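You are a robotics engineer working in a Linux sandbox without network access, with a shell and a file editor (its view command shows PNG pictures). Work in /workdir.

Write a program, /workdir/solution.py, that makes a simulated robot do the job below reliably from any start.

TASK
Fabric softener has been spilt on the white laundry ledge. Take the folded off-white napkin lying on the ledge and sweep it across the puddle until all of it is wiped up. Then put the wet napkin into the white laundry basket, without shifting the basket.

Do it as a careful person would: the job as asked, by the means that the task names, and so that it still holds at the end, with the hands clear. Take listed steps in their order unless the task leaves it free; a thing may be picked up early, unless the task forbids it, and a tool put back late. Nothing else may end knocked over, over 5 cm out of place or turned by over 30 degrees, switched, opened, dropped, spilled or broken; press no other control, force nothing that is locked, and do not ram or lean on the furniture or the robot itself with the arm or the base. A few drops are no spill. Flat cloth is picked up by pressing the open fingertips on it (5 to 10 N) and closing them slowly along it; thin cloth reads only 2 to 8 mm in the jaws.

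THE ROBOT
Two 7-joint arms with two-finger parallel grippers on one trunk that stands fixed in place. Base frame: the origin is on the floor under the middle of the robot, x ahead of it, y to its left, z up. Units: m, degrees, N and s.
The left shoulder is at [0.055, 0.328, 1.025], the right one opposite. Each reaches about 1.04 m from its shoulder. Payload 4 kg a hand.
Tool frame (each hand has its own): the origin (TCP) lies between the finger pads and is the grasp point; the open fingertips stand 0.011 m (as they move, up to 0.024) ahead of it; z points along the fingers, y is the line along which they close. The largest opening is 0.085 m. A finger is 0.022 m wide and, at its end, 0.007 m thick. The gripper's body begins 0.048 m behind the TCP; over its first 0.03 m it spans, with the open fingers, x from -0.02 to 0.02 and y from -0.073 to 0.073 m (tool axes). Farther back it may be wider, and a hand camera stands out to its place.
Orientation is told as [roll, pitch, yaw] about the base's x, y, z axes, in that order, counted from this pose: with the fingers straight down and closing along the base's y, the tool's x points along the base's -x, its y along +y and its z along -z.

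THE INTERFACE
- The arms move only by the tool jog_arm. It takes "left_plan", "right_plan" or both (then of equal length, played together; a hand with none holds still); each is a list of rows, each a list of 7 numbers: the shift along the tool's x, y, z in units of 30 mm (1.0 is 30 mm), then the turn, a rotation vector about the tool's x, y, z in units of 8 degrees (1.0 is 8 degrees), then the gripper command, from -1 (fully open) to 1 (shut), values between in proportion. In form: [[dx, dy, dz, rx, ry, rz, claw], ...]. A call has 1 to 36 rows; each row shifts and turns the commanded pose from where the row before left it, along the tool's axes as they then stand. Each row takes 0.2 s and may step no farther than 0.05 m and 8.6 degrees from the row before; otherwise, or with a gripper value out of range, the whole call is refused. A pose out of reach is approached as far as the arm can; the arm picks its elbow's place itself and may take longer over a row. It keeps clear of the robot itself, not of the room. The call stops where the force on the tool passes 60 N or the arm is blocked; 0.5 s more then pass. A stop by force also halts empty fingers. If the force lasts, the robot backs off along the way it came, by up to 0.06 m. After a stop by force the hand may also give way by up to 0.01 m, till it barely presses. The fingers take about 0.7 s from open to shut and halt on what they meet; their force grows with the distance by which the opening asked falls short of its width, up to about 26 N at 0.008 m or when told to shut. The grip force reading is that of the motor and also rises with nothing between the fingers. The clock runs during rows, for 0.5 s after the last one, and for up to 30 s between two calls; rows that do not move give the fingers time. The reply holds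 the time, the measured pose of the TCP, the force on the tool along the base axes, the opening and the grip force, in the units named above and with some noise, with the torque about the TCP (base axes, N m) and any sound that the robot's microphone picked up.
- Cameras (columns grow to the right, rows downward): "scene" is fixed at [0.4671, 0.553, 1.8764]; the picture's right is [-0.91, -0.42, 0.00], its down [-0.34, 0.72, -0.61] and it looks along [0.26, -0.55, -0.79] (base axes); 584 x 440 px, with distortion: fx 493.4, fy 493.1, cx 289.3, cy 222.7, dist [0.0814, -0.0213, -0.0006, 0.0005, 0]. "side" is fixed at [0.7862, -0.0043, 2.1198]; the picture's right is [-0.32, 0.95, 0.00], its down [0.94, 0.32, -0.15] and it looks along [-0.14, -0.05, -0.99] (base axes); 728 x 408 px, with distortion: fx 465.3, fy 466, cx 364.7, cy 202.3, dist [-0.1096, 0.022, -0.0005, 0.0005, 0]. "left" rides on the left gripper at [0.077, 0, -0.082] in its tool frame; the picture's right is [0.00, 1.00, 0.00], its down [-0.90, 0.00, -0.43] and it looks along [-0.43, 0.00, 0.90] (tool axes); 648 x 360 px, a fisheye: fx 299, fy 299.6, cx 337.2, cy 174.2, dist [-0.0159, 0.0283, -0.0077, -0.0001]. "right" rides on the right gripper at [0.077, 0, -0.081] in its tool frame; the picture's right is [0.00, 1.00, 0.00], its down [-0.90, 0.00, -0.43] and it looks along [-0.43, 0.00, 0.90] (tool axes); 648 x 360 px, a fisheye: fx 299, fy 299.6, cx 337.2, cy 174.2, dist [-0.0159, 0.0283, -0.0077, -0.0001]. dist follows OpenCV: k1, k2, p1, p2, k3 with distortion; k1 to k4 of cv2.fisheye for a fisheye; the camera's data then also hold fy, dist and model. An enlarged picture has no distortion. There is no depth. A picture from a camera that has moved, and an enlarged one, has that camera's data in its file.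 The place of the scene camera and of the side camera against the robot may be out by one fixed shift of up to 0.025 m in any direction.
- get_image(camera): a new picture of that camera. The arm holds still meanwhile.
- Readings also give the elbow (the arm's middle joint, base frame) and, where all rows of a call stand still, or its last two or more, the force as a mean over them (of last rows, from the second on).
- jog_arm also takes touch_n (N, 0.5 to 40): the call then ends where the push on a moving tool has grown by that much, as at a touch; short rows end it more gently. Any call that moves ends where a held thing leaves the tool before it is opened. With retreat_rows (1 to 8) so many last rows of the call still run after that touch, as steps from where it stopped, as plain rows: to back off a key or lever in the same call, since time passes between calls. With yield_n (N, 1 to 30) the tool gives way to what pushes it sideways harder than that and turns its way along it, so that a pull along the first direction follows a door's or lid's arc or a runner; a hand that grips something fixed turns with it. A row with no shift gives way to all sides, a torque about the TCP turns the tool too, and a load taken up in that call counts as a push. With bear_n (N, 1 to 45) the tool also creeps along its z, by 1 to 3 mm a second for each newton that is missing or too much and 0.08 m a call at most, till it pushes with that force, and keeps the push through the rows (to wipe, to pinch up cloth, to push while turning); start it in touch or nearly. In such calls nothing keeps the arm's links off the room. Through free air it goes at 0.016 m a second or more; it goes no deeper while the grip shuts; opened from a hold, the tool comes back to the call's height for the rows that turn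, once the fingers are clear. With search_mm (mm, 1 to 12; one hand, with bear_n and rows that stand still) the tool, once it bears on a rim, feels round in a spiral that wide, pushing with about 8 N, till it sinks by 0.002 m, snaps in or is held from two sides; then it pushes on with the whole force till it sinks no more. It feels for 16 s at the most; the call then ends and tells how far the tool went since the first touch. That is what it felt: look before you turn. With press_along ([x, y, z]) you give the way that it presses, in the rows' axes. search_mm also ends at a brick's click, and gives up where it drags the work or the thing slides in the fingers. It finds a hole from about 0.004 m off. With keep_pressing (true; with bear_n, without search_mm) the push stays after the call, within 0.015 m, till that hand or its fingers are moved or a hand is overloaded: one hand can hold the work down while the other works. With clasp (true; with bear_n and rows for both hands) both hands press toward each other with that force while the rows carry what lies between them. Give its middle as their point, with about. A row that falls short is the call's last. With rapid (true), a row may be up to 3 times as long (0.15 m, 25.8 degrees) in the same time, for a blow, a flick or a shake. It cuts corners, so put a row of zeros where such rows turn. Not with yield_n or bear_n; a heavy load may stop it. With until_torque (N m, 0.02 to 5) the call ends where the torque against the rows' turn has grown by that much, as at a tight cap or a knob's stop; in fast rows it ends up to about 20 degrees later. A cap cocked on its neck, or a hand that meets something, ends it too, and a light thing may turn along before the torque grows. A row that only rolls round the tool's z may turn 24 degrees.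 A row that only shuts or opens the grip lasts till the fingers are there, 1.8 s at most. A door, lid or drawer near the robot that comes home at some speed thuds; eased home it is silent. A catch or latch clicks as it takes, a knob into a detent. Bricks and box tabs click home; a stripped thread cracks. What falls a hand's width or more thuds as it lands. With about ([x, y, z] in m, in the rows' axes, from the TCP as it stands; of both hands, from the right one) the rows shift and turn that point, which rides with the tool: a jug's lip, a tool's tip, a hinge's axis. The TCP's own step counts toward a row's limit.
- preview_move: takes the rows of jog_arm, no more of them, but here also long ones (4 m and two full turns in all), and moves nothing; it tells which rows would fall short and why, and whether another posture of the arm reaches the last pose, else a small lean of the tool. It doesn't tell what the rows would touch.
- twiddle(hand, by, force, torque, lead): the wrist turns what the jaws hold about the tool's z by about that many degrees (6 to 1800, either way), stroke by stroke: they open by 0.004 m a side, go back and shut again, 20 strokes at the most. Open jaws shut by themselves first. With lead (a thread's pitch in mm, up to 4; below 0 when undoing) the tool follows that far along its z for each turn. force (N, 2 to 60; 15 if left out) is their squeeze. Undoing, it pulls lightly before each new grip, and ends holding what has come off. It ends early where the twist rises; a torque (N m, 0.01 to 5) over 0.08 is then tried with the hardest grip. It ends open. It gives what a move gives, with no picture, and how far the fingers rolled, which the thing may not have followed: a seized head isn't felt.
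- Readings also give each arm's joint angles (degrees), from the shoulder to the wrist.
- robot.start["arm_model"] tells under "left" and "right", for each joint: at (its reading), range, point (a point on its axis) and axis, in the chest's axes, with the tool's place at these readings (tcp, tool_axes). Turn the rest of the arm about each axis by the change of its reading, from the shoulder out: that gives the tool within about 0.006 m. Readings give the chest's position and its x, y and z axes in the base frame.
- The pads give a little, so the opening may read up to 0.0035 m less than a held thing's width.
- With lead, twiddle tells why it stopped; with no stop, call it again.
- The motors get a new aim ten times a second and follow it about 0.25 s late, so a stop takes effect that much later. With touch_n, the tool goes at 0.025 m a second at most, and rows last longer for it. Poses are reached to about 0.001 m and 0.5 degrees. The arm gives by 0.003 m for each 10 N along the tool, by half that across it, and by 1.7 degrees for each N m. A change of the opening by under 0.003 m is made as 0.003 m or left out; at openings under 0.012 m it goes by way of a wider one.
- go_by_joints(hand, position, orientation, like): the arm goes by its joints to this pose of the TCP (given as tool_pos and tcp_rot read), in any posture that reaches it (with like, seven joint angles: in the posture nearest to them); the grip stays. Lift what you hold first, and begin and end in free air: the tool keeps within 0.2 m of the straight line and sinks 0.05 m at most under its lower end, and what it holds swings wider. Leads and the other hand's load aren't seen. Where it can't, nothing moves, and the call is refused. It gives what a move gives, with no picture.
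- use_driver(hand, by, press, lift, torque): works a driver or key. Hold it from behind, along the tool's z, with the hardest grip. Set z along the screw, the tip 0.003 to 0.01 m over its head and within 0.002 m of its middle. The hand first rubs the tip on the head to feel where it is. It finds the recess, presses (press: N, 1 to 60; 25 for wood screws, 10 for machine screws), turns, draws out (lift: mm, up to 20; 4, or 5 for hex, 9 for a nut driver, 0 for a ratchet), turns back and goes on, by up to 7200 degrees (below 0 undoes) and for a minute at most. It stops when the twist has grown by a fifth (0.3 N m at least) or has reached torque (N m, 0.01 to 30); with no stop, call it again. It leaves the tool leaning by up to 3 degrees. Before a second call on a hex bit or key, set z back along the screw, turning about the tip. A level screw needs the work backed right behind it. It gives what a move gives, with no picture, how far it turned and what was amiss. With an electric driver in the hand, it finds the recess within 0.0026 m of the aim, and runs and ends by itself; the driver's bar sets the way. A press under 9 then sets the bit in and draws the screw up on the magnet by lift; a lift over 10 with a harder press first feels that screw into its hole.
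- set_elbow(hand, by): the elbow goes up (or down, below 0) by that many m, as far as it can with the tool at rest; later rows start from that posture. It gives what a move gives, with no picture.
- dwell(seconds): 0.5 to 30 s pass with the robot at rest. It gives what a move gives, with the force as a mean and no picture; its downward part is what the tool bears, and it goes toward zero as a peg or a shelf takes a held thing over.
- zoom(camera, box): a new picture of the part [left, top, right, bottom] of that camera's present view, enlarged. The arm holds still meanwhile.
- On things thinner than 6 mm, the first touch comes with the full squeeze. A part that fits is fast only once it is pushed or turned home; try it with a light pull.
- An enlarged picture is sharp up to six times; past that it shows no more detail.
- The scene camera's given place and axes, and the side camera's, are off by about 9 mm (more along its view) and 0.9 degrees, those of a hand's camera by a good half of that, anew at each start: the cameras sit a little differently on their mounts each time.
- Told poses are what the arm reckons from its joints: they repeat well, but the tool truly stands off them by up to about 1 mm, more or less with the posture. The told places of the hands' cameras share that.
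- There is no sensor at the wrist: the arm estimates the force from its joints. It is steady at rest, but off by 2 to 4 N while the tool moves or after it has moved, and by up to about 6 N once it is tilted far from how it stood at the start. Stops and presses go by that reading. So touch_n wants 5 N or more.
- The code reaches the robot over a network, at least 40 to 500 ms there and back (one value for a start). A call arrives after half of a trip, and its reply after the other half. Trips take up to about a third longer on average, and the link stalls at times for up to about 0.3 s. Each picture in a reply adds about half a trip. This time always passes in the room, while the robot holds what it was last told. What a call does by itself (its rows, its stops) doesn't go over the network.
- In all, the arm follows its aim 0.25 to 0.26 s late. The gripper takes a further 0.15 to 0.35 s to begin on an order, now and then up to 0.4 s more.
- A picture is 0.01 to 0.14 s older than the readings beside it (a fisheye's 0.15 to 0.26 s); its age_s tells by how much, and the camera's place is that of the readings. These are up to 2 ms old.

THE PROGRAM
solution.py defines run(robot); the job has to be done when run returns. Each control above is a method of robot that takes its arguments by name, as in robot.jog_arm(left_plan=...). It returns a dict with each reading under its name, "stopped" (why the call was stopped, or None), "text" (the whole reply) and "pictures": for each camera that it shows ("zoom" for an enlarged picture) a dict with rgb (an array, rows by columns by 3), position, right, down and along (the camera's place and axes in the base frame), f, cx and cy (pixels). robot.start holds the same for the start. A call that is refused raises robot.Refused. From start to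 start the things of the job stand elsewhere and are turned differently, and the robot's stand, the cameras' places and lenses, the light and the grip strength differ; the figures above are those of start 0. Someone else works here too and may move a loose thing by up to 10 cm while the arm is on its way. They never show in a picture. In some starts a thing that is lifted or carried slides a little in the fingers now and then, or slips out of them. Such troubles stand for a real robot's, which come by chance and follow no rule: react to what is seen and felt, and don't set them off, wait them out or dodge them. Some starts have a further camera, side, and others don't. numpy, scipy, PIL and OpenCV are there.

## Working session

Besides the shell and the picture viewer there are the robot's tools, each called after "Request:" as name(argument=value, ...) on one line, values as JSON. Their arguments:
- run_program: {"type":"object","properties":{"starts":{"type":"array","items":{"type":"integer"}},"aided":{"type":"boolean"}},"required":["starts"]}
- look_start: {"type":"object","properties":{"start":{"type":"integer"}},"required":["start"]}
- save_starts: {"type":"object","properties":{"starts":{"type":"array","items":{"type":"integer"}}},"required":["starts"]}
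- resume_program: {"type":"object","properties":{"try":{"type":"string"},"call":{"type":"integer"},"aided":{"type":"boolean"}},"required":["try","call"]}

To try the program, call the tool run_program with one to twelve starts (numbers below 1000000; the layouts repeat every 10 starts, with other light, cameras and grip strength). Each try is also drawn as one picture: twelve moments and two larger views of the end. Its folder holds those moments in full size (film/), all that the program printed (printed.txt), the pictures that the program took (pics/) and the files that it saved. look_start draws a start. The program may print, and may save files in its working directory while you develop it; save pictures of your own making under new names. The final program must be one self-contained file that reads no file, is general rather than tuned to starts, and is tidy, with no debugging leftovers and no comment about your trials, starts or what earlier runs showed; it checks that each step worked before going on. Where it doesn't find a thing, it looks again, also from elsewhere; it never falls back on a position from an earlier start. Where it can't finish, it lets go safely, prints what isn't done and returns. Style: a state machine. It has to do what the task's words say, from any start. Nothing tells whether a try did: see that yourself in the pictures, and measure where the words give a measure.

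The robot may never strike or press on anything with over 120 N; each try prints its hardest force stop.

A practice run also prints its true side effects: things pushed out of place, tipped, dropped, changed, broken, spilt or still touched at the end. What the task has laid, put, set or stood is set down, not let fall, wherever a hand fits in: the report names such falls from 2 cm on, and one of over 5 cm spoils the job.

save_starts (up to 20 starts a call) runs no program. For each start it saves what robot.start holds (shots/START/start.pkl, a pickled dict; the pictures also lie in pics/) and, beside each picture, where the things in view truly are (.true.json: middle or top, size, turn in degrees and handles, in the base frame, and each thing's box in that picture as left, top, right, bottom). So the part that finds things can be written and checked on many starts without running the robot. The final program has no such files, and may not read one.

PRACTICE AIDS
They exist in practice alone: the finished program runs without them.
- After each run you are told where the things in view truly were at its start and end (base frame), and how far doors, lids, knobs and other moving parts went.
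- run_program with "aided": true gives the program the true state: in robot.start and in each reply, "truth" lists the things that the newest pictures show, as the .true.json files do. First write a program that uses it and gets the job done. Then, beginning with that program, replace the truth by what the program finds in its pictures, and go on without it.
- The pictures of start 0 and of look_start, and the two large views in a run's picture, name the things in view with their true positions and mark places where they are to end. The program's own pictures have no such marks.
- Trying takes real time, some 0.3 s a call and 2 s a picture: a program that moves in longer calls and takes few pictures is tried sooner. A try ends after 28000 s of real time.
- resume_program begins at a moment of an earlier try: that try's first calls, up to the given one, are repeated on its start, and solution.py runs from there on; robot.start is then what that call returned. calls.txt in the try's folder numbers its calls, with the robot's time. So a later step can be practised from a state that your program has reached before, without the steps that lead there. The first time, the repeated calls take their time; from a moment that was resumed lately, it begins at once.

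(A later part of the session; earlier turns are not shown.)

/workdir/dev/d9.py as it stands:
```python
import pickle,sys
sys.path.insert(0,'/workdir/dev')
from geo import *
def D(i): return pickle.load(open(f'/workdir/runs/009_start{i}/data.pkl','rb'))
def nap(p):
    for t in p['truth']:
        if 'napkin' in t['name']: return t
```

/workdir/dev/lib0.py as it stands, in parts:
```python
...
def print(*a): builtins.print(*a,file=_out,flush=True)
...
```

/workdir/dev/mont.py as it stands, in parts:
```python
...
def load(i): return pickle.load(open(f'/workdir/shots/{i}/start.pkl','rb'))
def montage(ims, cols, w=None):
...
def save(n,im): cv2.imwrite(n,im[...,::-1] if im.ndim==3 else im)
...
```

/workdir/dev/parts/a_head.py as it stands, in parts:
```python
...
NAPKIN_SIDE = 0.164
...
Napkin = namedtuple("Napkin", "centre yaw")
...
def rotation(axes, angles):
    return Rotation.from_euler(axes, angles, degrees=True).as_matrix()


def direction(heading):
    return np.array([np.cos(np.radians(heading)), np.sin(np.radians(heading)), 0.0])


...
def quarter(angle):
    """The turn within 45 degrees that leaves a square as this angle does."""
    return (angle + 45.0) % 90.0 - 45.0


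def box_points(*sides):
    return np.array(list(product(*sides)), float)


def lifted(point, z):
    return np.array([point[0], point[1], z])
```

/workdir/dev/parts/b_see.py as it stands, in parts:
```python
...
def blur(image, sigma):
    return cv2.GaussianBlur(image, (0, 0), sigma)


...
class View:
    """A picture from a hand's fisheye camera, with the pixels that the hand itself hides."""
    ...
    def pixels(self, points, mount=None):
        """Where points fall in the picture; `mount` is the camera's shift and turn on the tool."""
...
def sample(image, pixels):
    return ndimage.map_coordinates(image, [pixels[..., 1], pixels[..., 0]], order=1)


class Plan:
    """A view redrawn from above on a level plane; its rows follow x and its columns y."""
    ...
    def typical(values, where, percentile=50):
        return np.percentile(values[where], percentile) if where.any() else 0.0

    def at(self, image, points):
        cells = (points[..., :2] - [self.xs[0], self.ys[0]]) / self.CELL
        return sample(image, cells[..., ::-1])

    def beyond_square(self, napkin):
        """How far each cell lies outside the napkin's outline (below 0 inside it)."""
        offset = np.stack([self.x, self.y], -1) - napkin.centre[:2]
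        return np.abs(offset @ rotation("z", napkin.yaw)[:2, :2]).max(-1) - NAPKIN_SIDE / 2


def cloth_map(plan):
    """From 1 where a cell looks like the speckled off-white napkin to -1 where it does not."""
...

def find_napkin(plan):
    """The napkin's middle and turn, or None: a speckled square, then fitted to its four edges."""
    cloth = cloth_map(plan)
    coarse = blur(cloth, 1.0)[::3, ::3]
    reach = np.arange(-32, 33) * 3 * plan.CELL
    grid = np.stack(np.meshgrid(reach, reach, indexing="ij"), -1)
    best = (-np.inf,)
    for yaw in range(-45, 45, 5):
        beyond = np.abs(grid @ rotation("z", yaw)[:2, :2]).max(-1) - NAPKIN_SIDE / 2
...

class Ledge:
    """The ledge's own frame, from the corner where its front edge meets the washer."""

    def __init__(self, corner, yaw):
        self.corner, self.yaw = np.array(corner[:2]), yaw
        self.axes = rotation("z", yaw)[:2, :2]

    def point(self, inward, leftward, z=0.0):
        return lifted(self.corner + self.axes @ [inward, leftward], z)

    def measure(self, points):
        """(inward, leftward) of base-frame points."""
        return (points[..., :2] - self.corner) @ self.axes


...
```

```bash
cd /workdir && ls runs/011_start25 runs/011_start25/* | head -120; cut -c1-200 runs/011_start25/log.txt | head -150; cat dev/mont.py; cat dev/v6.py
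```

```text
runs/011_start25/calls.txt
runs/011_start25/film.png
runs/011_start25/log.txt
runs/011_start25/printed.txt
runs/011_start25/solution.py
runs/011_start25/v01.pkl
runs/011_start25/v02.pkl
runs/011_start25/v03.pkl
runs/011_start25/v04.pkl
runs/011_start25/v05.pkl
runs/011_start25/v06.pkl
runs/011_start25/v07.pkl
runs/011_start25/v08.pkl
runs/011_start25/v09.pkl
runs/011_start25/v10.pkl
runs/011_start25/v11.pkl
runs/011_start25/v12.pkl
runs/011_start25/v13.pkl
runs/011_start25/v14.pkl
runs/011_start25/v15.pkl
runs/011_start25/v16.pkl
runs/011_start25/v17.pkl
runs/011_start25/v18.pkl
runs/011_start25/v19.pkl
runs/011_start25/v20.pkl
runs/011_start25/v21.pkl
runs/011_start25/v22.pkl
runs/011_start25/v23.pkl
runs/011_start25/v24.pkl
runs/011_start25/v25.pkl
runs/011_start25/v26.pkl
runs/011_start25/v27.pkl
runs/011_start25/v28.pkl
runs/011_start25/v29.pkl
runs/011_start25/v30.pkl
runs/011_start25/v31.pkl
runs/011_start25/v32.pkl
runs/011_start25/v33.pkl
runs/011_start25/v34.pkl
runs/011_start25/v35.pkl
runs/011_start25/v36.pkl
runs/011_start25/v37.pkl
runs/011_start25/wet01.png
runs/011_start25/wet04.png
runs/011_start25/wet05.png
runs/011_start25/wet10.png
runs/011_start25/wet13.png
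runs/011_start25/wet15.png
runs/011_start25/wet18.png

runs/011_start25:
calls.txt
film
film.png
log.txt
pics
printed.txt
solution.py
v01.pkl
v02.pkl
v03.pkl
v04.pkl
v05.pkl
v06.pkl
v07.pkl
v08.pkl
v09.pkl
v10.pkl
v11.pkl
v12.pkl
v13.pkl
v14.pkl
v15.pkl
v16.pkl
v17.pkl
v18.pkl
v19.pkl
v20.pkl
v21.pkl
v22.pkl
v23.pkl
v24.pkl
v25.pkl
v26.pkl
v27.pkl
v28.pkl
v29.pkl
v30.pkl
v31.pkl
v32.pkl
v33.pkl
v34.pkl
v35.pkl
v36.pkl
v37.pkl
wet01.png
wet04.png
wet05.png
wet10.png
wet13.png
wet15.png
wet18.png

runs/011_start25/film:
00_0s.png
01_16s.png
02_36s.png
03_51s.png
04_62s.png
05_82s.png
06_98s.png
07_118s.png
08_134s.png
09_151s.png
10_181s.png
11_201s.png

runs/011_start25/pics:
000_left.json
000_left.png
  l 0.0 [0.374 0.334 1.13 ] [0 0 0] F [0 0 0] w 0.0853 q [-109  -20  -78   90  -20   94 -150] 
       TRUE [0.848, -0.259, 0.907] -4.000 0
  r 0.0 [ 0.374 -0.336  1.13 ] [0 0 0] F [0 0 0] w 0.0853 q [104 -28  70  93  26  96 147] 
== prepare
  r 8.1 [ 0.45 -0.33  1.18] [  0  20 180] F [ 0  2 -1] w 0.0853 q [-12  -4 -10  89  -1  75   1] 
  l 16.4 [0.45  0.329 1.28 ] [   0   40 -180] F [ 0  1 -2] w 0.0853 q [ -2 -15  -1  89  -1  66   1] 
== survey
  r 17.9 [ 0.6   -0.329  1.16 ] [   0   31 -180] F [-2  0  0] w 0.0853 q [ -9  10 -11  83   3  57  -2] 
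    pic 1
    napkin (0.844,-0.255,-3.0) (0.976 0.958 0.993 [0.25  0.807 0.35  0.713] 0.175)
    liquid 3597 film 1605 noise 0.450
    miss [0.08  0.065] [ 0.709 -0.169] -0.520
== slide
  r 20.5 [ 0.789 -0.26   1.02 ] [   0   30 -171] F [ 1  1 -1] w 0.0853 q [ -2  41 -13  61  10  49  -2] 
    pic 2
    napkin (0.852,-0.257,-8.0) (0.961 0.993 0.910 [0.781 0.805 0.583 0.533] 0.164)
  r 22.1 [ 0.809 -0.26   0.942] [   0   30 -171] F [ 0  1 -2] w 0.0853 q [ -1  47 -12  64  10  40  -2] 
  r 24.1 [ 0.809 -0.26   0.927] [   0   30 -171] F [0 1 0] w 0.0853 q [ -1  47 -12  66  10  37  -2] STOP ght hand): the force on the tool changed by as much as 
       TRUE [0.848, -0.259, 0.907] -3.000 0
    pic 3
    napkin (0.853,-0.257,-8.0) (0.613 0.833 0.635 [0.492 0.785 0.508 0.524] 0.159)
  r 26.7 [ 0.724 -0.308  0.925] [  0  30 171] F [6 2 7] w 0.0856 q [  6  36   2  87  11  27 -22] 
       TRUE [0.762, -0.318, 0.906] -20.000 0
  r 28.1 [ 0.72  -0.31   0.978] [  0  30 172] F [ 3  2 -1] w 0.0853 q [  5  32   1  83  10  36 -20] 
       TRUE [0.762, -0.318, 0.907] -20.000 0
== survey
  r 29.8 [ 0.657 -0.407  1.15 ] [  0  31 180] F [ 2  1 -2] w 0.0853 q [-16  19  -8  73  -2  58   9] 
    pic 4
    napkin (0.767,-0.320,-21.0) (1.128 1.000 1.000 [0.707 0.691 0.83  0.853] 0.167)
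    liquid 3495 film 1552 noise 0.448
    miss [0.001 0.001] [ 0.712 -0.17 ] -0.518
== take
  r 31.8 [ 0.591 -0.439  1.06 ] [   0   45 -170] F [ 0  1 -1] w 0.0853 q [-61  15 -45 109 -29  23  55] 
  r 35.7 [ 0.603 -0.392  0.907] [-90   0 114] F [ 1  0 -2] w 0.0304 q [-86 122 -89 125 -28 -20  57] 
  r 37.3 [ 0.669 -0.365  0.908] [-90   0 114] F [-1 -2 -4] w 0.0304 q [-73 121 -93 118 -17 -23  46] 
  r 39.3 [ 0.68  -0.358  0.907] [-90   0 114] F [-2 -2 -2] w 0.0304 q [-71 121 -94 117 -16 -24  46] STOP ght hand): the force on the tool changed by as much as 
    edge error [-0.005  0.    -0.   ]
  r 40.3 [ 0.673 -0.362  0.907] [-90   0 114] F [ 1 -1 -2] w 0.0304 q [-72 121 -93 118 -16 -24  46] 
  r 41.9 [ 0.673 -0.363  0.907] [-90   0 114] F [ 0 -1 -3] w 0.0099 q [-72 120 -93 117 -17 -23  46] 
       TRUE [0.762, -0.317, 0.906] -20.000 0
  r 43.1 [ 0.672 -0.362  0.947] [-90   0 114] F [ 0 -2 -5] w 0.0099 q [-71 116 -96 120 -18 -27  42] 
       TRUE [0.762, -0.318, 0.947] -21.000 0
== sweep
  r 50.9 [ 0.671 -0.509  0.906] [-90   0 106] F [ 0 -4  1] w 0.0099 q [-84 115 -90 109 -22 -11  46] 
       TRUE [0.766, -0.475, 0.906] -28.000 0
  r 53.8 [ 0.673 -0.366  0.906] [-90   0 114] F [ 2 -5  2] w 0.0099 q [-73 122 -93 117 -16 -22  46] 
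       TRUE [0.762, -0.319, 0.905] -20.000 0
  r 56.1 [ 0.673 -0.366  0.906] [-90   0 114] F [ 1 -3 -2] w 0.0299 q [-73 121 -93 117 -16 -22  46] 
       TRUE [0.762, -0.319, 0.907] -20.000 0
  r 57.4 [ 0.602 -0.39   0.907] [-90   0 114] F [ 1  0 -3] w 0.0299 q [-86 119 -86 125 -18 -19  45] 
  r 58.7 [ 0.604 -0.392  0.976] [-90   0 114] F [ 0 -1 -5] w 0.0299 q [-82 110 -95 129 -24 -26  40] 
  r 62.1 [ 0.59  -0.441  1.06 ] [   0   45 -170] F [ 0  1 -2] w 0.0299 q [-69  18 -55 109 -19  21  46] 
== survey
  r 63.8 [ 0.66  -0.408  1.15 ] [   0   31 -180] F [-1 -1 -2] w 0.0299 q [-25  20 -22  72   6  58   4] 
    pic 5
    napkin (0.769,-0.320,-20.5) (1.111 1.000 0.991 [0.735 0.746 0.695 0.822] 0.167)
    liquid 94 film 522 noise 0.426
== wipe
  r 65.8 [ 0.769 -0.32   1.02 ] [  0  30 180] F [-1  1  0] w 0.0299 q [ -8  37 -16  67  15  47 -10] 
    pic 6
    napkin (0.775,-0.320,-23.0) (0.744 0.526 0.937 [0.644 0.651 0.244 0.434] 0.161)
  r 67.5 [ 0.789 -0.321  0.941] [   0   30 -180] F [ 1  1 -2] w 0.0299 q [ -6  44 -14  70  17  38 -12] 
  r 68.8 [ 0.789 -0.321  0.938] [   0   30 -180] F [0 0 0] w 0.0299 q [ -6  44 -13  70  17  37 -12] STOP ght hand): the force on the tool changed by as much as 
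    pic 7
    napkin None (0.561 0.374 0.907 [0.718 0.541 0.25  0.375] 0.158)
  r 70.2 [ 0.789 -0.321  0.987] [   0   30 -180] F [ 1  2 -3] w 0.0299 q [ -6  42 -14  66  15  44 -10] 
  r 71.2 [ 0.772 -0.319  1.02 ] [   0   30 -180] F [ 2  2 -2] w 0.0299 q [ -7  38 -15  66  14  47 -10] 
    pic 8
    napkin (0.778,-0.322,-23.0) (0.702 0.534 0.925 [0.588 0.737 0.241 0.452] 0.159)
  r 72.9 [ 0.792 -0.321  0.941] [  0  30 180] F [ 0  0 -1] w 0.0299 q [ -6  44 -13  69  15  38 -11] 
  r 74.1 [ 0.792 -0.32   0.938] [  0  30 180] F [ 0 -2 -3] w 0.0299 q [ -6  44 -13  69  15  38 -11] STOP ght hand): the force on the tool changed by as much as 
    pic 9
    napkin None (0.538 0.335 0.899 [0.74  0.439 0.25  0.343] 0.163)
  r 82.1 [ 0.845 -0.659  0.936] [  0  31 180] F [0 0 9] w 0.0304 q [-30  71 -22  14   7  68  27] 
       TRUE [0.811, -0.636, 0.906] -23.000 0
  r 89.9 [ 0.848 -0.395  0.936] [   0   31 -180] F [0 7 7] w 0.0304 q [-11  53 -13  53  10  44   1] 
       TRUE [0.815, -0.385, 0.906] -21.000 0
  r 97.7 [ 0.848 -0.522  0.936] [   0   31 -180] F [ 1 -5  9] w 0.0307 q [-22  57 -16  45   7  49  14] 
       TRUE [0.817, -0.51, 0.906] -18.000 0
  r 101.7 [ 0.849 -0.321  0.936] [   0   31 -180] F [ 0 -4  9] w 0.0304 q [-2 52 -8 55 10 43 -6] 
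       TRUE [0.819, -0.318, 0.906] -17.000 0
  r 103.2 [ 0.848 -0.318  0.984] [  0  30 180] F [0 1 1] w 0.0299 q [-2 50 -8 48  9 52 -5] 
       TRUE [0.819, -0.318, 0.907] -17.000 0
== survey
  r 105.4 [ 0.661 -0.409  1.15 ] [  0  31 180] F [1 0 0] w 0.0299 q [-19  19 -13  72   0  58   8] 
    pic 10
    napkin (0.822,-0.321,-17.0) (1.150 1.000 1.000 [0.702 0.793 0.783 0.787] 0.167)
    liquid 0 film 81 noise 0.357
== wipe
  r 107.6 [ 0.771 -0.322  1.02 ] [   0   30 -178] F [ 0  0 -1] w 0.0299 q [ -5  37 -10  67   8  46  -3] 
    pic 11
    napkin (0.822,-0.318,-17.5) (0.937 0.814 0.960 [0.713 0.804 0.384 0.577] 0.163)
  r 109.2 [ 0.79  -0.321  0.942] [   0   30 -178] F [ 0  1 -1] w 0.0299 q [-4 43 -8 70  8 37 -5] 
  r 110.5 [ 0.79  -0.321  0.938] [   0   30 -179] F [0 0 1] w 0.0299 q [-4 44 -8 70  8 37 -5] STOP ght hand): the force on the tool changed by as much as 
    pic 12
    napkin (0.823,-0.320,-16.5) (0.892 0.707 0.953 [0.606 0.795 0.274 0.616] 0.159)
  r 118.5 [ 0.802 -0.617  0.936] [  1  31 179] F [ 0 -2  7] w 0.0304 q [-32  55 -17  49   3  48  23] 
       TRUE [0.829, -0.605, 0.906] -19.000 0
  r 126.2 [ 0.804 -0.45   0.936] [  0  31 178] F [ 0  2 10] w 0.0304 q [-16  47 -10  65   4  38   7] 
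       TRUE [0.833, -0.445, 0.906] -15.000 0
  r 134.0 [ 0.803 -0.478  0.936] [  0  31 178] F [ 2 -5  7] w 0.0307 q [-18  48 -10  64   3  39  10] 
       TRUE [0.834, -0.475, 0.906] -12.000 0
  r 137.2 [ 0.805 -0.32   0.936] [  0  31 179] F [ 0 -2 10] w 0.0304 q [ 0 45 -2 68  6 36 -6] 
       TRUE [0.835, -0.322, 0.906] -9.000 0
  r 138.6 [ 0.804 -0.321  0.987] [  0  30 179] F [ 1  0 -2] w 0.0299 q [ 0 43 -3 62  5 46 -6] 
       TRUE [0.835, -0.322, 0.907] -9.000 0
== survey
  r 140.7 [ 0.659 -0.41   1.149] [  0  31 180] F [ 0  1 -2] w 0.0299 q [-16  19  -8  73  -2  57  10] 
    pic 13
    napkin (0.840,-0.324,-10.0) (1.108 1.000 1.000 [0.674 0.728 0.779 0.803] 0.169)
    liquid 0 film 115 noise 0.350
== wipe
  r 142.8 [ 0.787 -0.324  1.02 ] [   0   30 -175] F [ 0  1 -1] w 0.0299 q [-4 39 -7 63  2 48  4] 
    pic 14
    napkin None (0.920 0.931 0.920 [0.375 0.415 0.279 0.246] 0.169)
== recover
== survey
  r 144.9 [ 0.659 -0.409  1.15 ] [   0   31 -180] F [ 3  2 -1] w 0.0299 q [-15  19  -8  73  -2  58   9] 
    pic 15
    napkin (0.840,-0.324,-10.0) (1.105 1.000 1.000 [0.646 0.783 0.806 0.783] 0.169)
    liquid 0 film 36 noise 0.371
== wipe
  r 147.1 [ 0.786 -0.324  1.02 ] [   0   30 -175] F [ 0  0 -2] w 0.0299 q [-4 39 -7 63  2 48  4] 
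    pic 16
    napkin (0.864,-0.325,-38.0) (0.904 0.953 0.902 [0.405 0.454 0.278 0.295] 0.169)
  r 148.2 [ 0.809 -0.325  1.021] [   0   30 -174] F [-1  0 -1] w 0.0299 q [-4 43 -7 56  2 52  5] 
    pic 17
    napkin None (0.918 0.901 0.867 [0.362 0.431 0.225 0.278] 0.168)
== recover
== survey
  r 151.1 [ 0.661 -0.41   1.149] [  0  31 180] F [ 0  1 -2] w 0.0299 q [-15  19  -8  73  -2  58   9] 
    pic 18
    napkin (0.839,-0.323,-10.0) (1.120 1.000 1.000 [0.665 0.764 0.792 0.806] 0.168)
    liquid 0 film 0 noise 0.370
    miss [0.09  0.057] [ 0.712 -0.169] -0.435
== slide
  r 154.0 [ 0.783 -0.324  1.021] [   0   30 -175] F [-1  0 -2] w 0.0299 q [-4 39 -7 64  2 48  4] 
    pic 19
    napkin (0.865,-0.324,-38.0) (0.914 0.961 0.898 [0.402 0.459 0.278 0.296] 0.169)
  r 155.0 [ 0.809 -0.324  1.02 ] [   0   30 -175] F [ 1  0 -3] w 0.0299 q [-4 43 -6 56  2 51  4] 
    pic 20
    napkin None (0.881 0.834 0.900 [0.379 0.425 0.299 0.207] 0.167)
== recover
== survey
  r 157.9 [ 0.662 -0.408  1.149] [   0   31 -180] F [ 0 -1 -1] w 0.0299 q [-15  19  -7  73  -3  58  10] 
    pic 21
    napkin (0.839,-0.323,-10.0) (1.126 1.000 1.000 [0.658 0.806 0.79  0.806] 0.168)
    miss [0.09  0.058] [ 0.712 -0.17 ] -0.459
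== slide
  r 160.7 [ 0.784 -0.325  1.021] [   0   30 -175] F [-1  0 -4] w 0.0299 q [-4 39 -7 63  2 48  4] 
import pickle, numpy as np, cv2, sys
def load(i): return pickle.load(open(f'/workdir/shots/{i}/start.pkl','rb'))
def montage(ims, cols, w=None):
    H=max(i.shape[0] for i in ims); W=max(i.shape[1] for i in ims)
    rows=(len(ims)+cols-1)//cols
    out=np.zeros((rows*H,cols*W,3),np.uint8)
    for k,i in enumerate(ims):
        if i.ndim==2: i=np.dstack([i]*3)
        r,c=divmod(k,cols); out[r*H:r*H+i.shape[0],c*W:c*W+i.shape[1]]=i
    if w: out=cv2.resize(out,(w,int(out.shape[0]*w/out.shape[1])),interpolation=cv2.INTER_AREA)
    return out
def save(n,im): cv2.imwrite(n,im[...,::-1] if im.ndim==3 else im)
if __name__=='__main__':
    for cam in ['scene','right','side','left']:
        for a in (0,10):
            ims=[]
            for i in range(a,a+10):
                s=load(i)
                if cam in s['pictures']:
                    im=s['pictures'][cam]['rgb'].copy(); cv2.putText(im,str(i),(10,30),0,1,(255,0,0),2); ims.append(im)
            save(f'/workdir/dev/m_{cam}_{a}.png',montage(ims,3))
from d9 import *
import sys,time
src=open('parts/a_head.py').read()+open('parts/b_see.py').read()
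exec(src)
ims=[]
for name in sys.argv[1:]:
  for i in range(20,30):
    d=D(i); p=d[name]; v=View(p,*p['pose'],0.085); t0=time.time()
    pl=Plan(v,0.911,(v.position[0]+0.07,v.position[1]),(0.22,0.36)); n=find_napkin(pl); t=nap(p)
    dbg=find_napkin.dbg
    print(name,i,n and t and ((n.centre-t['centre'])[:2]*1000).round(0),n and t and round(quarter(n.yaw-t['yaw']),1),[np.round(x,3) for x in dbg],round(time.time()-t0,2))
    im=np.dstack([np.clip((pl.light-3)*100,0,255)]*3); c=cloth_map(pl); im[...,1]=np.clip(im[...,1]+40*c,0,255); im[~pl.seen]*=0.5
    if n: im[abs(pl.beyond_square(n))<0.0008]=(255,0,0)
    ims.append(im[::-1,::-1].astype(np.uint8))
save('o.png',montage(ims,5,1600))
```

```bash
cd /workdir/dev && python3 -c "
from mont import *
import cv2
ims=[cv2.imread(f'../runs/011_start25/wet{n:02d}.png')[...,::-1] for n in (1,5,10,13,15,18)]
save('o.png',montage(ims,3))
"
```

```text
(no output)
```

View /workdir/dev/o.png

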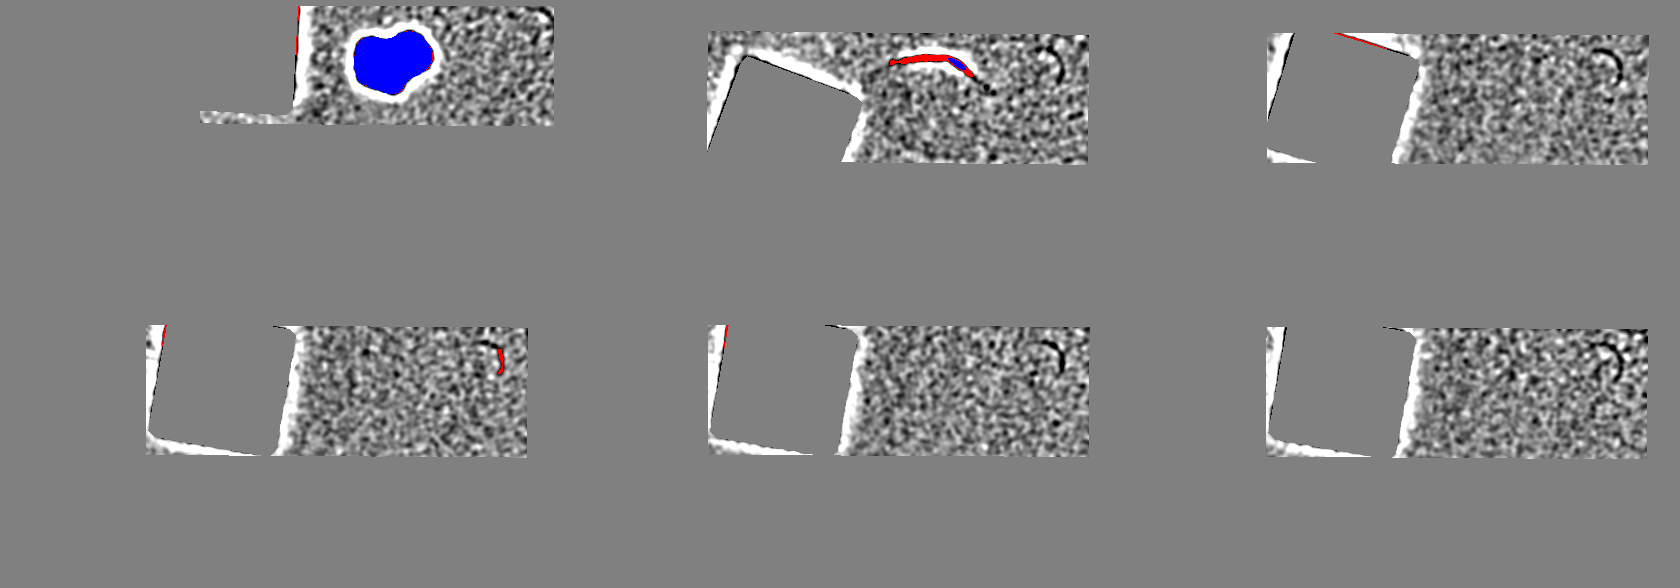

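```bash
cd /workdir/dev && cat > w1.py <<'EOF'
import pickle,sys,glob,time
from mont import *
exec(open('parts/a_head.py').read()+open('parts/b_see.py').read())
def view(f):
    p=pickle.load(open(f,'rb')); return p,View(p,*p['pose'],p['width'],p['load'])
def truth(p):
    for t in p.get('truth') or []:
        if 'napkin' in t['name']: return t
if __name__=='__main__':
  ims=[]
  for n in sys.argv[2:]:
    p,v=view(f'../runs/{sys.argv[1]}/v{int(n):02d}.pkl')
    pl=Plan(v,0.911,v.position[:2]+[0.07,0],(0.22,0.3)); k=find_napkin(pl)
    c=cloth_map(pl)
    im=np.dstack([np.clip((pl.light-3)*100,0,255)]*3); im[...,1]=np.clip(im[...,1]+40*c,0,255); im[~pl.seen]*=0.5
    if k: im[abs(pl.beyond_square(k))<0.0008]=(255,0,0)
    ims+= [cv2.resize(p['rgb'],(527,293)), im[::-1,::-1].astype(np.uint8), np.clip(128+(pl.yellow-np.median(pl.yellow))*1500,0,255)[::-1,::-1].astype(np.uint8)]
  save('o.png',montage(ims,3))
EOF
python3 w1.py 011_start25 2 14 16 12
```

```text
(no output)
```

View /workdir/dev/o.png

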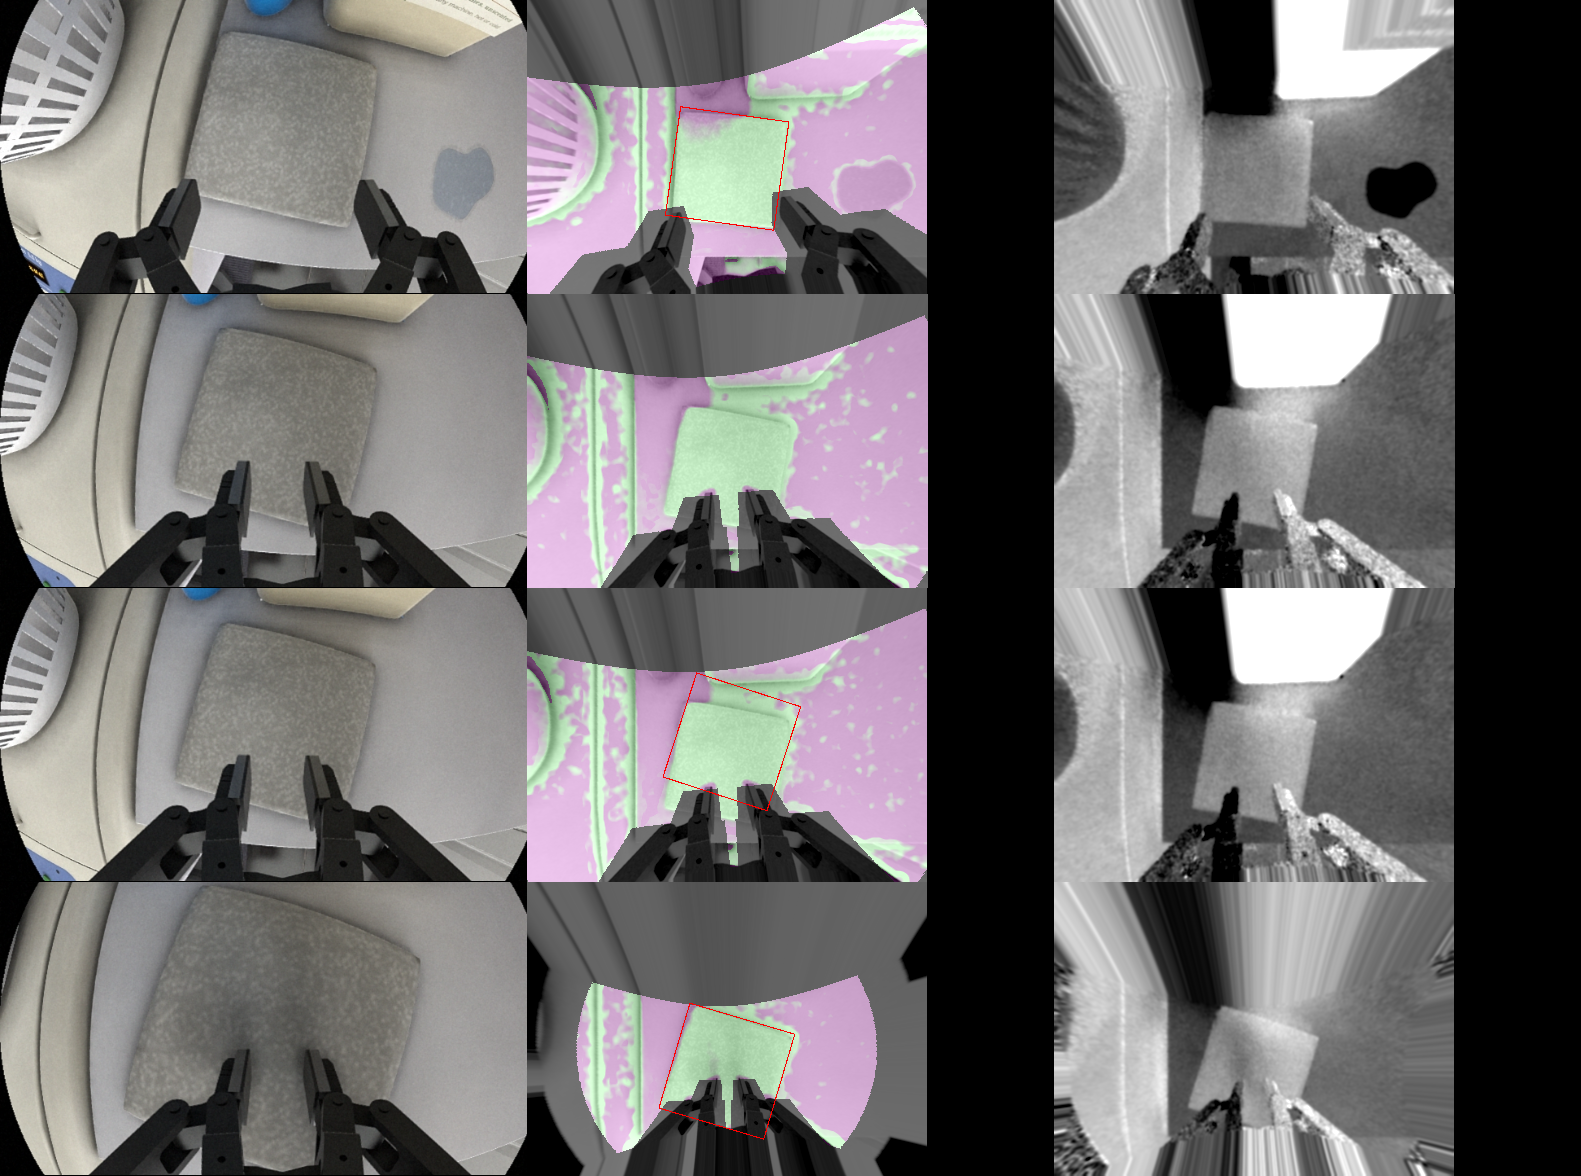

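```bash
cd /workdir/dev && cat d9.py && python3 - <<'EOF'
import re
s=open('parts/b_see.py').read()
a=s.index('def find_napkin(plan):'); b=s.index('class Ledge:')
new='''def outline_strength(plan, squares):
    """From 0 to 1, how sharply tint or light change across each square (x, y, yaw, side)."""
    turn = np.radians(squares[:, 2, None, None] + [[0], [90], [180], [270]])
    normal = np.stack([np.cos(turn), np.sin(turn)], -1)
    along = np.roll(normal, 1, 1) * np.linspace(-0.42, 0.42, 24)[:, None] * NAPKIN_SIDE
    outline = squares[:, None, None, :2] + normal * squares[:, None, None, 3:] / 2 + along
    inner, outer = outline - 0.0025 * normal, outline + 0.0025 * normal
    tint = plan.at(plan.yellow, inner) - plan.at(plan.yellow, outer)
    shade = plan.at(plan.light, inner) - plan.at(plan.light, outer)
    visible = plan.at(plan.seen, inner) * plan.at(plan.seen, outer)
    return np.where(visible, np.tanh(np.hypot(tint / 0.03, shade / 0.3)), 0.25).mean((1, 2))


def find_napkin(plan):
    """The napkin's middle and turn, or None: a speckled square, then fitted to its four edges."""
    cloth = cloth_map(plan)
    coarse = blur(cloth, 1.0)[::3, ::3]
    reach = np.arange(-32, 33) * 3 * plan.CELL
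    grid = np.stack(np.meshgrid(reach, reach, indexing="ij"), -1)
    side = NAPKIN_SIDE + 0.004    # with its contact shadow
    candidates = []
    for yaw in range(-45, 45, 3):
        beyond = np.abs(grid @ rotation("z", yaw)[:2, :2]).max(-1) - NAPKIN_SIDE / 2
        inside, around = beyond < 0, (beyond > 0.004) & (beyond < 0.02)
        kernel = inside / inside.sum() - 0.5 * around / around.sum()
        likeness = signal.fftconvolve(coarse, kernel, "same")
        i, j = np.unravel_index(likeness.argmax(), likeness.shape)
        square = np.array([plan.xs[3 * i], plan.ys[3 * j], yaw, side])
        for heading in (yaw, yaw + 90):
            squares = square + np.outer(np.arange(-0.03, 0.031, 0.002), [*direction(heading), 0])
            scores = outline_strength(plan, squares) + plan.at(likeness, squares, 3)
            square = squares[scores.argmax()]
        candidates.append((scores.max(), square))

    square = max(candidates, key=lambda candidate: candidate[0])[1]
    for shift, turn in ((0.003, 1.5), (0.003, 1.5), (0.001, 0.5), (0.001, 0.5)):
        squares = square + box_points(*[(-1, 0, 1)] * 4) * [shift, shift, turn, shift]
        strengths = outline_strength(plan, squares)
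        square = squares[(strengths - 400 * (squares[:, 3] - side) ** 2).argmax()]

    napkin = Napkin(lifted(square, 0.0), quarter(square[2]))
    inside = (plan.beyond_square(napkin) < -0.008) & plan.seen
    share_seen = inside.sum() * plan.CELL ** 2 / (NAPKIN_SIDE - 0.016) ** 2
    find_napkin.dbg = (share_seen, cloth[inside].mean() if inside.any() else 0, strengths.max(), square[3]) #DBG
    if share_seen < 0.4 or cloth[inside].mean() < 0.3 or strengths.max() < 0.35:
        return None
    return napkin


'''
s=s[:a]+new+s[b:]
s=s.replace('''    def at(self, image, points):
        cells = (points[..., :2] - [self.xs[0], self.ys[0]]) / self.CELL
''','''    def at(self, image, points, stride=1):
        """Values at base-frame points of an image that holds every `stride`th cell."""
        cells = (points[..., :2] - [self.xs[0], self.ys[0]]) / (stride * self.CELL)
''')
s=s.replace("    return ndimage.map_coordinates(image, [pixels[..., 1], pixels[..., 0]], order=1)","    return ndimage.map_coordinates(image, [pixels[..., 1], pixels[..., 0]], order=1, output=np.float32)")
s=s.replace("visible = plan.at(plan.seen, inner) * plan.at(plan.seen, outer)\n    return np.where(visible,","visible = plan.at(plan.seen, inner) * plan.at(plan.seen, outer) > 0.99\n    return np.where(visible,")
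open('parts/b_see.py','w').write(s)
EOF
cat > w2.py <<'EOF'
from w1 import *
from d9 import D,nap
import sys
def items():
    for name in ['first','survey','near','hover','puddle']:
        for i in range(20,30):
            p=D(i)[name]; yield f'{name}{i}',View(p,*p['pose'],0.085),nap(p)
    for f in sorted(glob.glob('../runs/01[1-9]*/v*.pkl')):
        p,v=view(f)
        if p['side']=='right': yield f[8:],v,truth(p)
for name,v,t in items():
    t0=time.time(); pl=Plan(v,0.911,v.position[:2]+[0.07,0],(0.22,0.42)); n=find_napkin(pl)
    e=None if not(n and t) else (((n.centre-t['centre'])[:2]*1000).round(0).tolist(),round(float(quarter(n.yaw-t['yaw'])),1))
    print(name,round(v.position[2],2),e,np.round(find_napkin.dbg,3),round(time.time()-t0,2))
EOF
python3 w2.py
```

```text
import pickle,sys
sys.path.insert(0,'/workdir/dev')
from geo import *
def D(i): return pickle.load(open(f'/workdir/runs/009_start{i}/data.pkl','rb'))
def nap(p):
    for t in p['truth']:
        if 'napkin' in t['name']: return t
first20 1.24 ([-1.0, 1.0], -1.0) [1.    1.    0.782 0.173] 0.14
first21 1.24 ([-1.0, 7.0], 0.0) [1.    0.939 0.776 0.171] 0.11
first22 1.24 ([-5.0, 2.0], 0.0) [1.    1.    0.788 0.168] 0.11
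first23 1.24 ([1.0, 1.0], 0.5) [1.    1.    0.837 0.168] 0.1
first24 1.24 ([-3.0, -1.0], 0.0) [1.    1.    0.734 0.168] 0.12
first25 1.24 ([2.0, -1.0], -0.5) [0.743 1.    0.627 0.168] 0.12
first26 1.24 ([-8.0, -3.0], 1.0) [1.001 1.    0.803 0.163] 0.12
first27 1.24 ([-3.0, -4.0], -1.0) [1.007 1.    0.78  0.166] 0.12
first28 1.24 ([-1.0, -4.0], -0.5) [1.    1.    0.839 0.168] 0.12
first29 1.24 ([3.0, 4.0], -1.0) [1.    1.    0.79  0.176] 0.11
survey20 1.23 ([4.0, 1.0], -1.5) [0.789 1.    0.649 0.172] 0.12
survey21 1.23 ([-1.0, 5.0], 0.5) [0.855 0.993 0.675 0.17 ] 0.13
survey22 1.23 ([-4.0, 1.0], 0.0) [1.    1.    0.734 0.168] 0.12
survey23 1.23 ([1.0, -0.0], 0.0) [0.936 1.    0.726 0.169] 0.1
survey24 1.23 ([-1.0, -2.0], 0.0) [0.937 1.    0.705 0.168] 0.11
survey25 1.23 ([9.0, -0.0], 0.0) [1.    0.986 0.893 0.17 ] 0.1
survey26 1.23 ([-8.0, -1.0], 1.0) [0.977 1.    0.668 0.169] 0.11
survey27 1.23 ([-0.0, -2.0], -0.5) [1.001 1.    0.776 0.167] 0.11
survey28 1.23 ([1.0, -4.0], -1.0) [0.868 1.    0.758 0.168] 0.11
survey29 1.23 ([3.0, 7.0], 0.0) [0.844 1.    0.713 0.176] 0.11
near20 1.13 ([-3.0, 1.0], -1.5) [0.887 1.    0.723 0.173] 0.11
near21 1.13 ([-1.0, 4.0], -0.5) [0.885 1.    0.757 0.168] 0.12
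near22 1.13 ([-4.0, 1.0], -0.5) [0.886 1.    0.713 0.167] 0.1
near23 1.13 ([2.0, -2.0], 0.0) [0.905 1.    0.741 0.166] 0.11
near24 1.13 ([-3.0, 1.0], 0.0) [0.891 1.    0.671 0.168] 0.11
near25 1.13 ([6.0, -1.0], -1.0) [0.906 0.92  0.765 0.166] 0.11
near26 1.13 ([2.0, 3.0], 0.0) [0.896 0.882 0.665 0.165] 0.11
near27 1.13 ([1.0, -4.0], 1.0) [0.925 1.    0.661 0.165] 0.11
near28 1.13 ([1.0, -4.0], -1.0) [0.914 1.    0.756 0.166] 0.11
near29 1.13 ([-1.0, 2.0], -0.5) [0.903 0.928 0.744 0.176] 0.11
hover20 1.07 ([-14.0, 8.0], 1.0) [0.869 0.752 0.537 0.174] 0.1
hover21 1.07 ([-1.0, 2.0], -0.5) [0.766 0.999 0.541 0.169] 0.1
hover22 1.07 ([-7.0, -1.0], 1.5) [0.748 0.818 0.767 0.167] 0.1
hover23 1.07 ([3.0, -1.0], 0.0) [0.76  0.984 0.584 0.164] 0.11
hover24 1.07 ([-0.0, -2.0], 1.0) [0.771 0.793 0.511 0.167] 0.1
hover25 1.07 ([3.0, 2.0], 0.0) [0.792 0.707 0.569 0.169] 0.1
hover26 1.07 ([-6.0, -3.0], 2.0) [0.754 0.433 0.504 0.167] 0.1
hover27 1.07 ([4.0, -4.0], 0.0) [0.795 0.984 0.526 0.166] 0.1
hover28 1.07 ([1.0, -4.0], -1.0) [0.758 0.865 0.559 0.166] 0.1
hover29 1.07 ([6.0, 6.0], -0.5) [0.773 0.614 0.544 0.167] 0.1
puddle20 1.15 ([-0.0, 5.0], -1.0) [0.985 1.    0.736 0.174] 0.1
puddle21 1.15 ([1.0, 4.0], -2.5) [0.896 0.915 0.572 0.171] 0.1
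puddle22 1.15 ([-7.0, -2.0], 0.0) [1.    0.995 0.888 0.168] 0.11
puddle23 1.15 ([1.0, -4.0], -0.5) [0.925 1.    0.619 0.169] 0.11
puddle24 1.15 ([-2.0, -3.0], -0.5) [0.943 1.    0.654 0.168] 0.11
puddle25 1.15 ([7.0, -5.0], 0.0) [1.    0.979 0.902 0.169] 0.12
puddle26 1.15 ([-2.0, -8.0], 0.5) [1.001 0.992 0.712 0.167] 0.11
puddle27 1.15 ([-1.0, -6.0], -1.0) [0.976 1.    0.745 0.166] 0.1
puddle28 1.15 ([3.0, -6.0], -0.5) [0.852 1.    0.629 0.166] 0.1
puddle29 1.15 ([0.0, 11.0], -0.5) [0.898 1.    0.608 0.175] 0.1
011_start25/v01.pkl 1.27 ([2.0, -2.0], 0.0) [0.916 0.993 0.669 0.167] 0.1
011_start25/v02.pkl 1.13 ([4.0, 4.0], 1.5) [0.984 0.928 0.723 0.168] 0.1
011_start25/v03.pkl 1.04 ([5.0, 2.0], -0.5) [0.83  0.64  0.595 0.162] 0.11
011_start25/v04.pkl 1.26 ([6.0, -2.0], -1.0) [1.    1.    0.793 0.167] 0.11
011_start25/v05.pkl 1.26 ([7.0, -2.0], -1.0) [1.    0.99  0.762 0.167] 0.11
011_start25/v06.pkl 1.13 ([6.0, -0.0], 0.5) [0.47  0.937 0.582 0.163] 0.1
011_start25/v07.pkl 1.05 None [0.335 0.905 0.482 0.162] 0.1
011_start25/v08.pkl 1.13 ([14.0, -4.0], 0.0) [0.512 0.929 0.539 0.161] 0.1
011_start25/v09.pkl 1.05 None [0.264 0.876 0.469 0.167] 0.1
011_start25/v10.pkl 1.26 ([3.0, -3.0], 0.0) [1.    1.    0.789 0.167] 0.1
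011_start25/v11.pkl 1.13 ([3.0, -1.0], 0.0) [0.812 0.96  0.634 0.163] 0.1
011_start25/v12.pkl 1.05 ([4.0, -2.0], 0.0) [0.702 0.954 0.576 0.16 ] 0.1
011_start25/v13.pkl 1.26 ([5.0, -2.0], -1.0) [1.    1.    0.769 0.169] 0.11
011_start25/v14.pkl 1.13 ([6.0, 0.0], -1.0) [0.819 0.958 0.654 0.165] 0.1
011_start25/v15.pkl 1.26 ([5.0, -2.0], -1.5) [1.    1.    0.776 0.169] 0.1
011_start25/v16.pkl 1.13 ([48.0, -7.0], 2.0) [0.992 0.855 0.569 0.162] 0.09
011_start25/v17.pkl 1.13 ([48.0, -7.0], 1.5) [0.909 0.828 0.559 0.163] 0.1
011_start25/v18.pkl 1.26 ([4.0, -1.0], -1.0) [1.    1.    0.775 0.168] 0.1
011_start25/v19.pkl 1.13 ([5.0, -1.0], -2.0) [0.829 0.957 0.65  0.162] 0.1
011_start25/v20.pkl 1.13 ([49.0, -6.0], 2.5) [0.909 0.792 0.563 0.164] 0.1
011_start25/v21.pkl 1.26 ([4.0, -1.0], -1.0) [1.    1.    0.783 0.168] 0.1
011_start25/v22.pkl 1.13 ([5.0, -0.0], -1.5) [0.828 0.959 0.654 0.162] 0.11
011_start25/v23.pkl 1.13 ([50.0, -6.0], 5.5) [0.833 0.779 0.524 0.164] 0.11
011_start25/v24.pkl 1.26 ([4.0, -1.0], -1.0) [1.    1.    0.781 0.168] 0.1
011_start25/v25.pkl 1.13 ([45.0, -6.0], 2.0) [0.991 0.874 0.588 0.163] 0.1
011_start25/v26.pkl 1.26 ([4.0, -2.0], -1.0) [1.    1.    0.786 0.168] 0.1
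011_start25/v27.pkl 1.13 ([46.0, -7.0], 1.0) [0.992 0.861 0.586 0.163] 0.1
011_start25/v28.pkl 1.26 ([4.0, -1.0], -1.0) [1.    1.    0.769 0.168] 0.1
011_start25/v29.pkl 1.13 ([4.0, 0.0], -1.5) [0.813 0.967 0.659 0.162] 0.1
011_start25/v30.pkl 1.26 ([6.0, -1.0], -1.0) [1.    1.    0.772 0.169] 0.1
011_start25/v31.pkl 1.13 ([6.0, 1.0], -1.0) [0.83  0.959 0.654 0.164] 0.1
011_start25/v32.pkl 1.26 ([4.0, -1.0], -1.0) [1.    1.    0.783 0.168] 0.11
011_start25/v33.pkl 1.13 ([47.0, -6.0], 3.5) [0.994 0.862 0.571 0.163] 0.1
011_start25/v34.pkl 1.13 ([47.0, -7.0], 2.0) [0.818 0.8   0.543 0.163] 0.11
011_start25/v35.pkl 1.05 ([45.0, -7.0], 4.0) [0.692 0.748 0.5   0.162] 0.1
011_start25/v36.pkl 1.26 ([6.0, -2.0], -0.5) [0.858 0.972 0.724 0.166] 0.11
011_start25/v37.pkl 1.13 ([6.0, -0.0], 0.0) [0.466 0.936 0.607 0.164] 0.1
```

```bash
cd /workdir/dev && cat > w3.py <<'EOF'
from w1 import *
from d9 import D,nap
def items():
    for name in ['first','near','hover']:
        for i in range(20,30):
            p=D(i)[name]; yield f'{name}{i}',View(p,*p['pose'],0.085),nap(p)
    for n in (1,2,3,4,12,14,16,17):
        p,v=view(f'../runs/011_start25/v{n:02d}.pkl')
        yield n,v,truth(p)
for name,v,t in items():
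    pl=Plan(v,0.911,v.position[:2]+[0.07,0],(0.22,0.42))
    b=pl.beyond_square(Napkin(np.array(t['centre']),t['yaw']))
    ins=(b<-0.015)&pl.seen; out=(b>0.015)&(b<0.08)&pl.bright&(pl.y<t['centre'][1])
    smooth=pl.typical(pl.grain,pl.bright,25)
    f=lambda a:np.round(np.exp(a)*1000,2)
    print(name,round(v.position[2],2),'smooth',f(smooth),'thr',f(max(smooth+0.4,np.log(0.0018))),'in',f(np.percentile(pl.grain[ins],[5,25,50,75])),'out',f(np.percentile(pl.grain[out],[25,50,75,90])))
EOF
python3 w3.py
```

```text
first20 1.24 smooth 0.6 thr 1.8 in [3.37 3.99 4.49 5.03] out [0.68 0.83 1.43 4.82]
first21 1.24 smooth 2.32 thr 3.46 in [3.88 4.56 5.25 5.92] out [2.55 3.05 4.62 7.76]
first22 1.24 smooth 0.99 thr 1.8 in [5.74 6.67 7.45 8.25] out [1.06 1.38 2.41 3.82]
first23 1.24 smooth 1.29 thr 1.92 in [5.7  6.66 7.42 8.2 ] out [1.52 2.02 3.59 5.53]
first24 1.24 smooth 1.4 thr 2.08 in [4.87 5.71 6.29 6.89] out [1.65 1.99 3.51 5.5 ]
first25 1.24 smooth 1.83 thr 2.73 in [5.23 6.16 6.83 7.66] out [2.02 2.29 2.73 6.49]
first26 1.24 smooth 1.19 thr 1.8 in [4.01 4.82 5.37 5.88] out [1.27 1.45 1.72 2.61]
first27 1.24 smooth 0.77 thr 1.8 in [4.68 5.56 6.22 6.85] out [0.77 1.14 2.62 4.31]
first28 1.24 smooth 1.0 thr 1.8 in [4.55 5.39 6.   6.61] out [1.12 1.47 2.52 4.2 ]
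first29 1.24 smooth 1.47 thr 2.2 in [5.13 6.14 6.93 7.7 ] out [1.8  2.25 3.49 6.43]
near20 1.13 smooth 0.57 thr 1.8 in [4.75 5.61 6.21 6.86] out [0.61 0.72 1.03 3.32]
near21 1.13 smooth 1.83 thr 2.73 in [5.17 6.18 6.89 7.7 ] out [2.34 2.72 3.46 5.66]
near22 1.13 smooth 0.83 thr 1.8 in [6.14 7.23 8.01 8.8 ] out [0.98 1.29 2.34 3.68]
near23 1.13 smooth 1.05 thr 1.8 in [6.14 7.17 7.93 8.72] out [1.32 1.8  3.1  4.88]
near24 1.13 smooth 1.17 thr 1.8 in [5.43 6.4  7.1  7.81] out [1.44 1.82 2.81 4.84]
near25 1.13 smooth 1.73 thr 2.59 in [6.1  7.18 7.91 8.67] out [1.79 2.19 3.48 5.6 ]
near26 1.13 smooth 1.1 thr 1.8 in [5.59 6.47 7.15 7.94] out [1.15 1.47 2.42 6.26]
near27 1.13 smooth 0.66 thr 1.8 in [5.83 6.84 7.55 8.4 ] out [0.79 1.2  2.14 3.57]
near28 1.13 smooth 0.81 thr 1.8 in [5.84 6.83 7.57 8.37] out [1.02 1.29 2.45 4.14]
near29 1.13 smooth 1.38 thr 2.06 in [5.75 6.79 7.61 8.42] out [1.72 2.07 2.95 4.71]
hover20 1.07 smooth 0.7 thr 1.8 in [5.3  6.2  6.91 7.69] out [0.47 0.66 1.57 2.8 ]
hover21 1.07 smooth 1.73 thr 2.58 in [5.56 6.72 7.55 8.37] out [1.84 2.14 2.56 3.07]
hover22 1.07 smooth 0.91 thr 1.8 in [6.02 7.15 7.95 8.76] out [0.93 1.17 1.69 3.25]
hover23 1.07 smooth 1.01 thr 1.8 in [6.21 7.2  7.98 8.9 ] out [1.01 1.38 2.05 2.95]
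hover24 1.07 smooth 1.17 thr 1.8 in [5.62 6.72 7.62 8.58] out [1.17 1.4  1.81 2.76]
hover25 1.07 smooth 1.57 thr 2.34 in [6.52 7.44 8.21 9.15] out [1.4  1.7  2.6  4.13]
hover26 1.07 smooth 1.22 thr 1.83 in [5.92 6.96 7.79 8.71] out [1.05 1.35 2.13 3.3 ]
hover27 1.07 smooth 0.63 thr 1.8 in [6.02 6.97 7.84 8.76] out [0.75 1.27 2.13 3.38]
hover28 1.07 smooth 0.85 thr 1.8 in [6.01 7.03 7.87 8.76] out [0.85 1.05 1.75 2.91]
hover29 1.07 smooth 1.23 thr 1.83 in [5.82 7.01 7.84 8.81] out [1.23 1.49 2.03 2.95]
1 1.27 smooth 2.08 thr 3.1 in [5.01 5.92 6.59 7.51] out [ 2.22  2.56  3.21 14.56]
2 1.13 smooth 1.63 thr 2.43 in [6.19 7.26 7.99 8.81] out [1.66 2.1  3.7  6.94]
3 1.04 smooth 1.51 thr 2.26 in [6.33 7.4  8.16 9.11] out [1.22 1.45 2.02 3.29]
4 1.26 smooth 2.13 thr 3.18 in [5.36 6.29 7.04 7.78] out [2.54 3.44 5.42 9.66]
12 1.05 smooth 1.32 thr 1.97 in [6.47 7.37 8.19 9.2 ] out [1.16 1.32 1.53 1.79]
14 1.13 smooth 1.58 thr 2.36 in [6.31 7.37 8.17 9.3 ] out [1.7  2.07 3.12 4.5 ]
16 1.13 smooth 1.57 thr 2.35 in [6.18 7.27 8.13 9.03] out [1.73 2.08 2.85 4.93]
17 1.13 smooth 1.51 thr 2.26 in [6.09 7.33 8.31 9.24] out [1.58 1.88 2.77 4.07]
```

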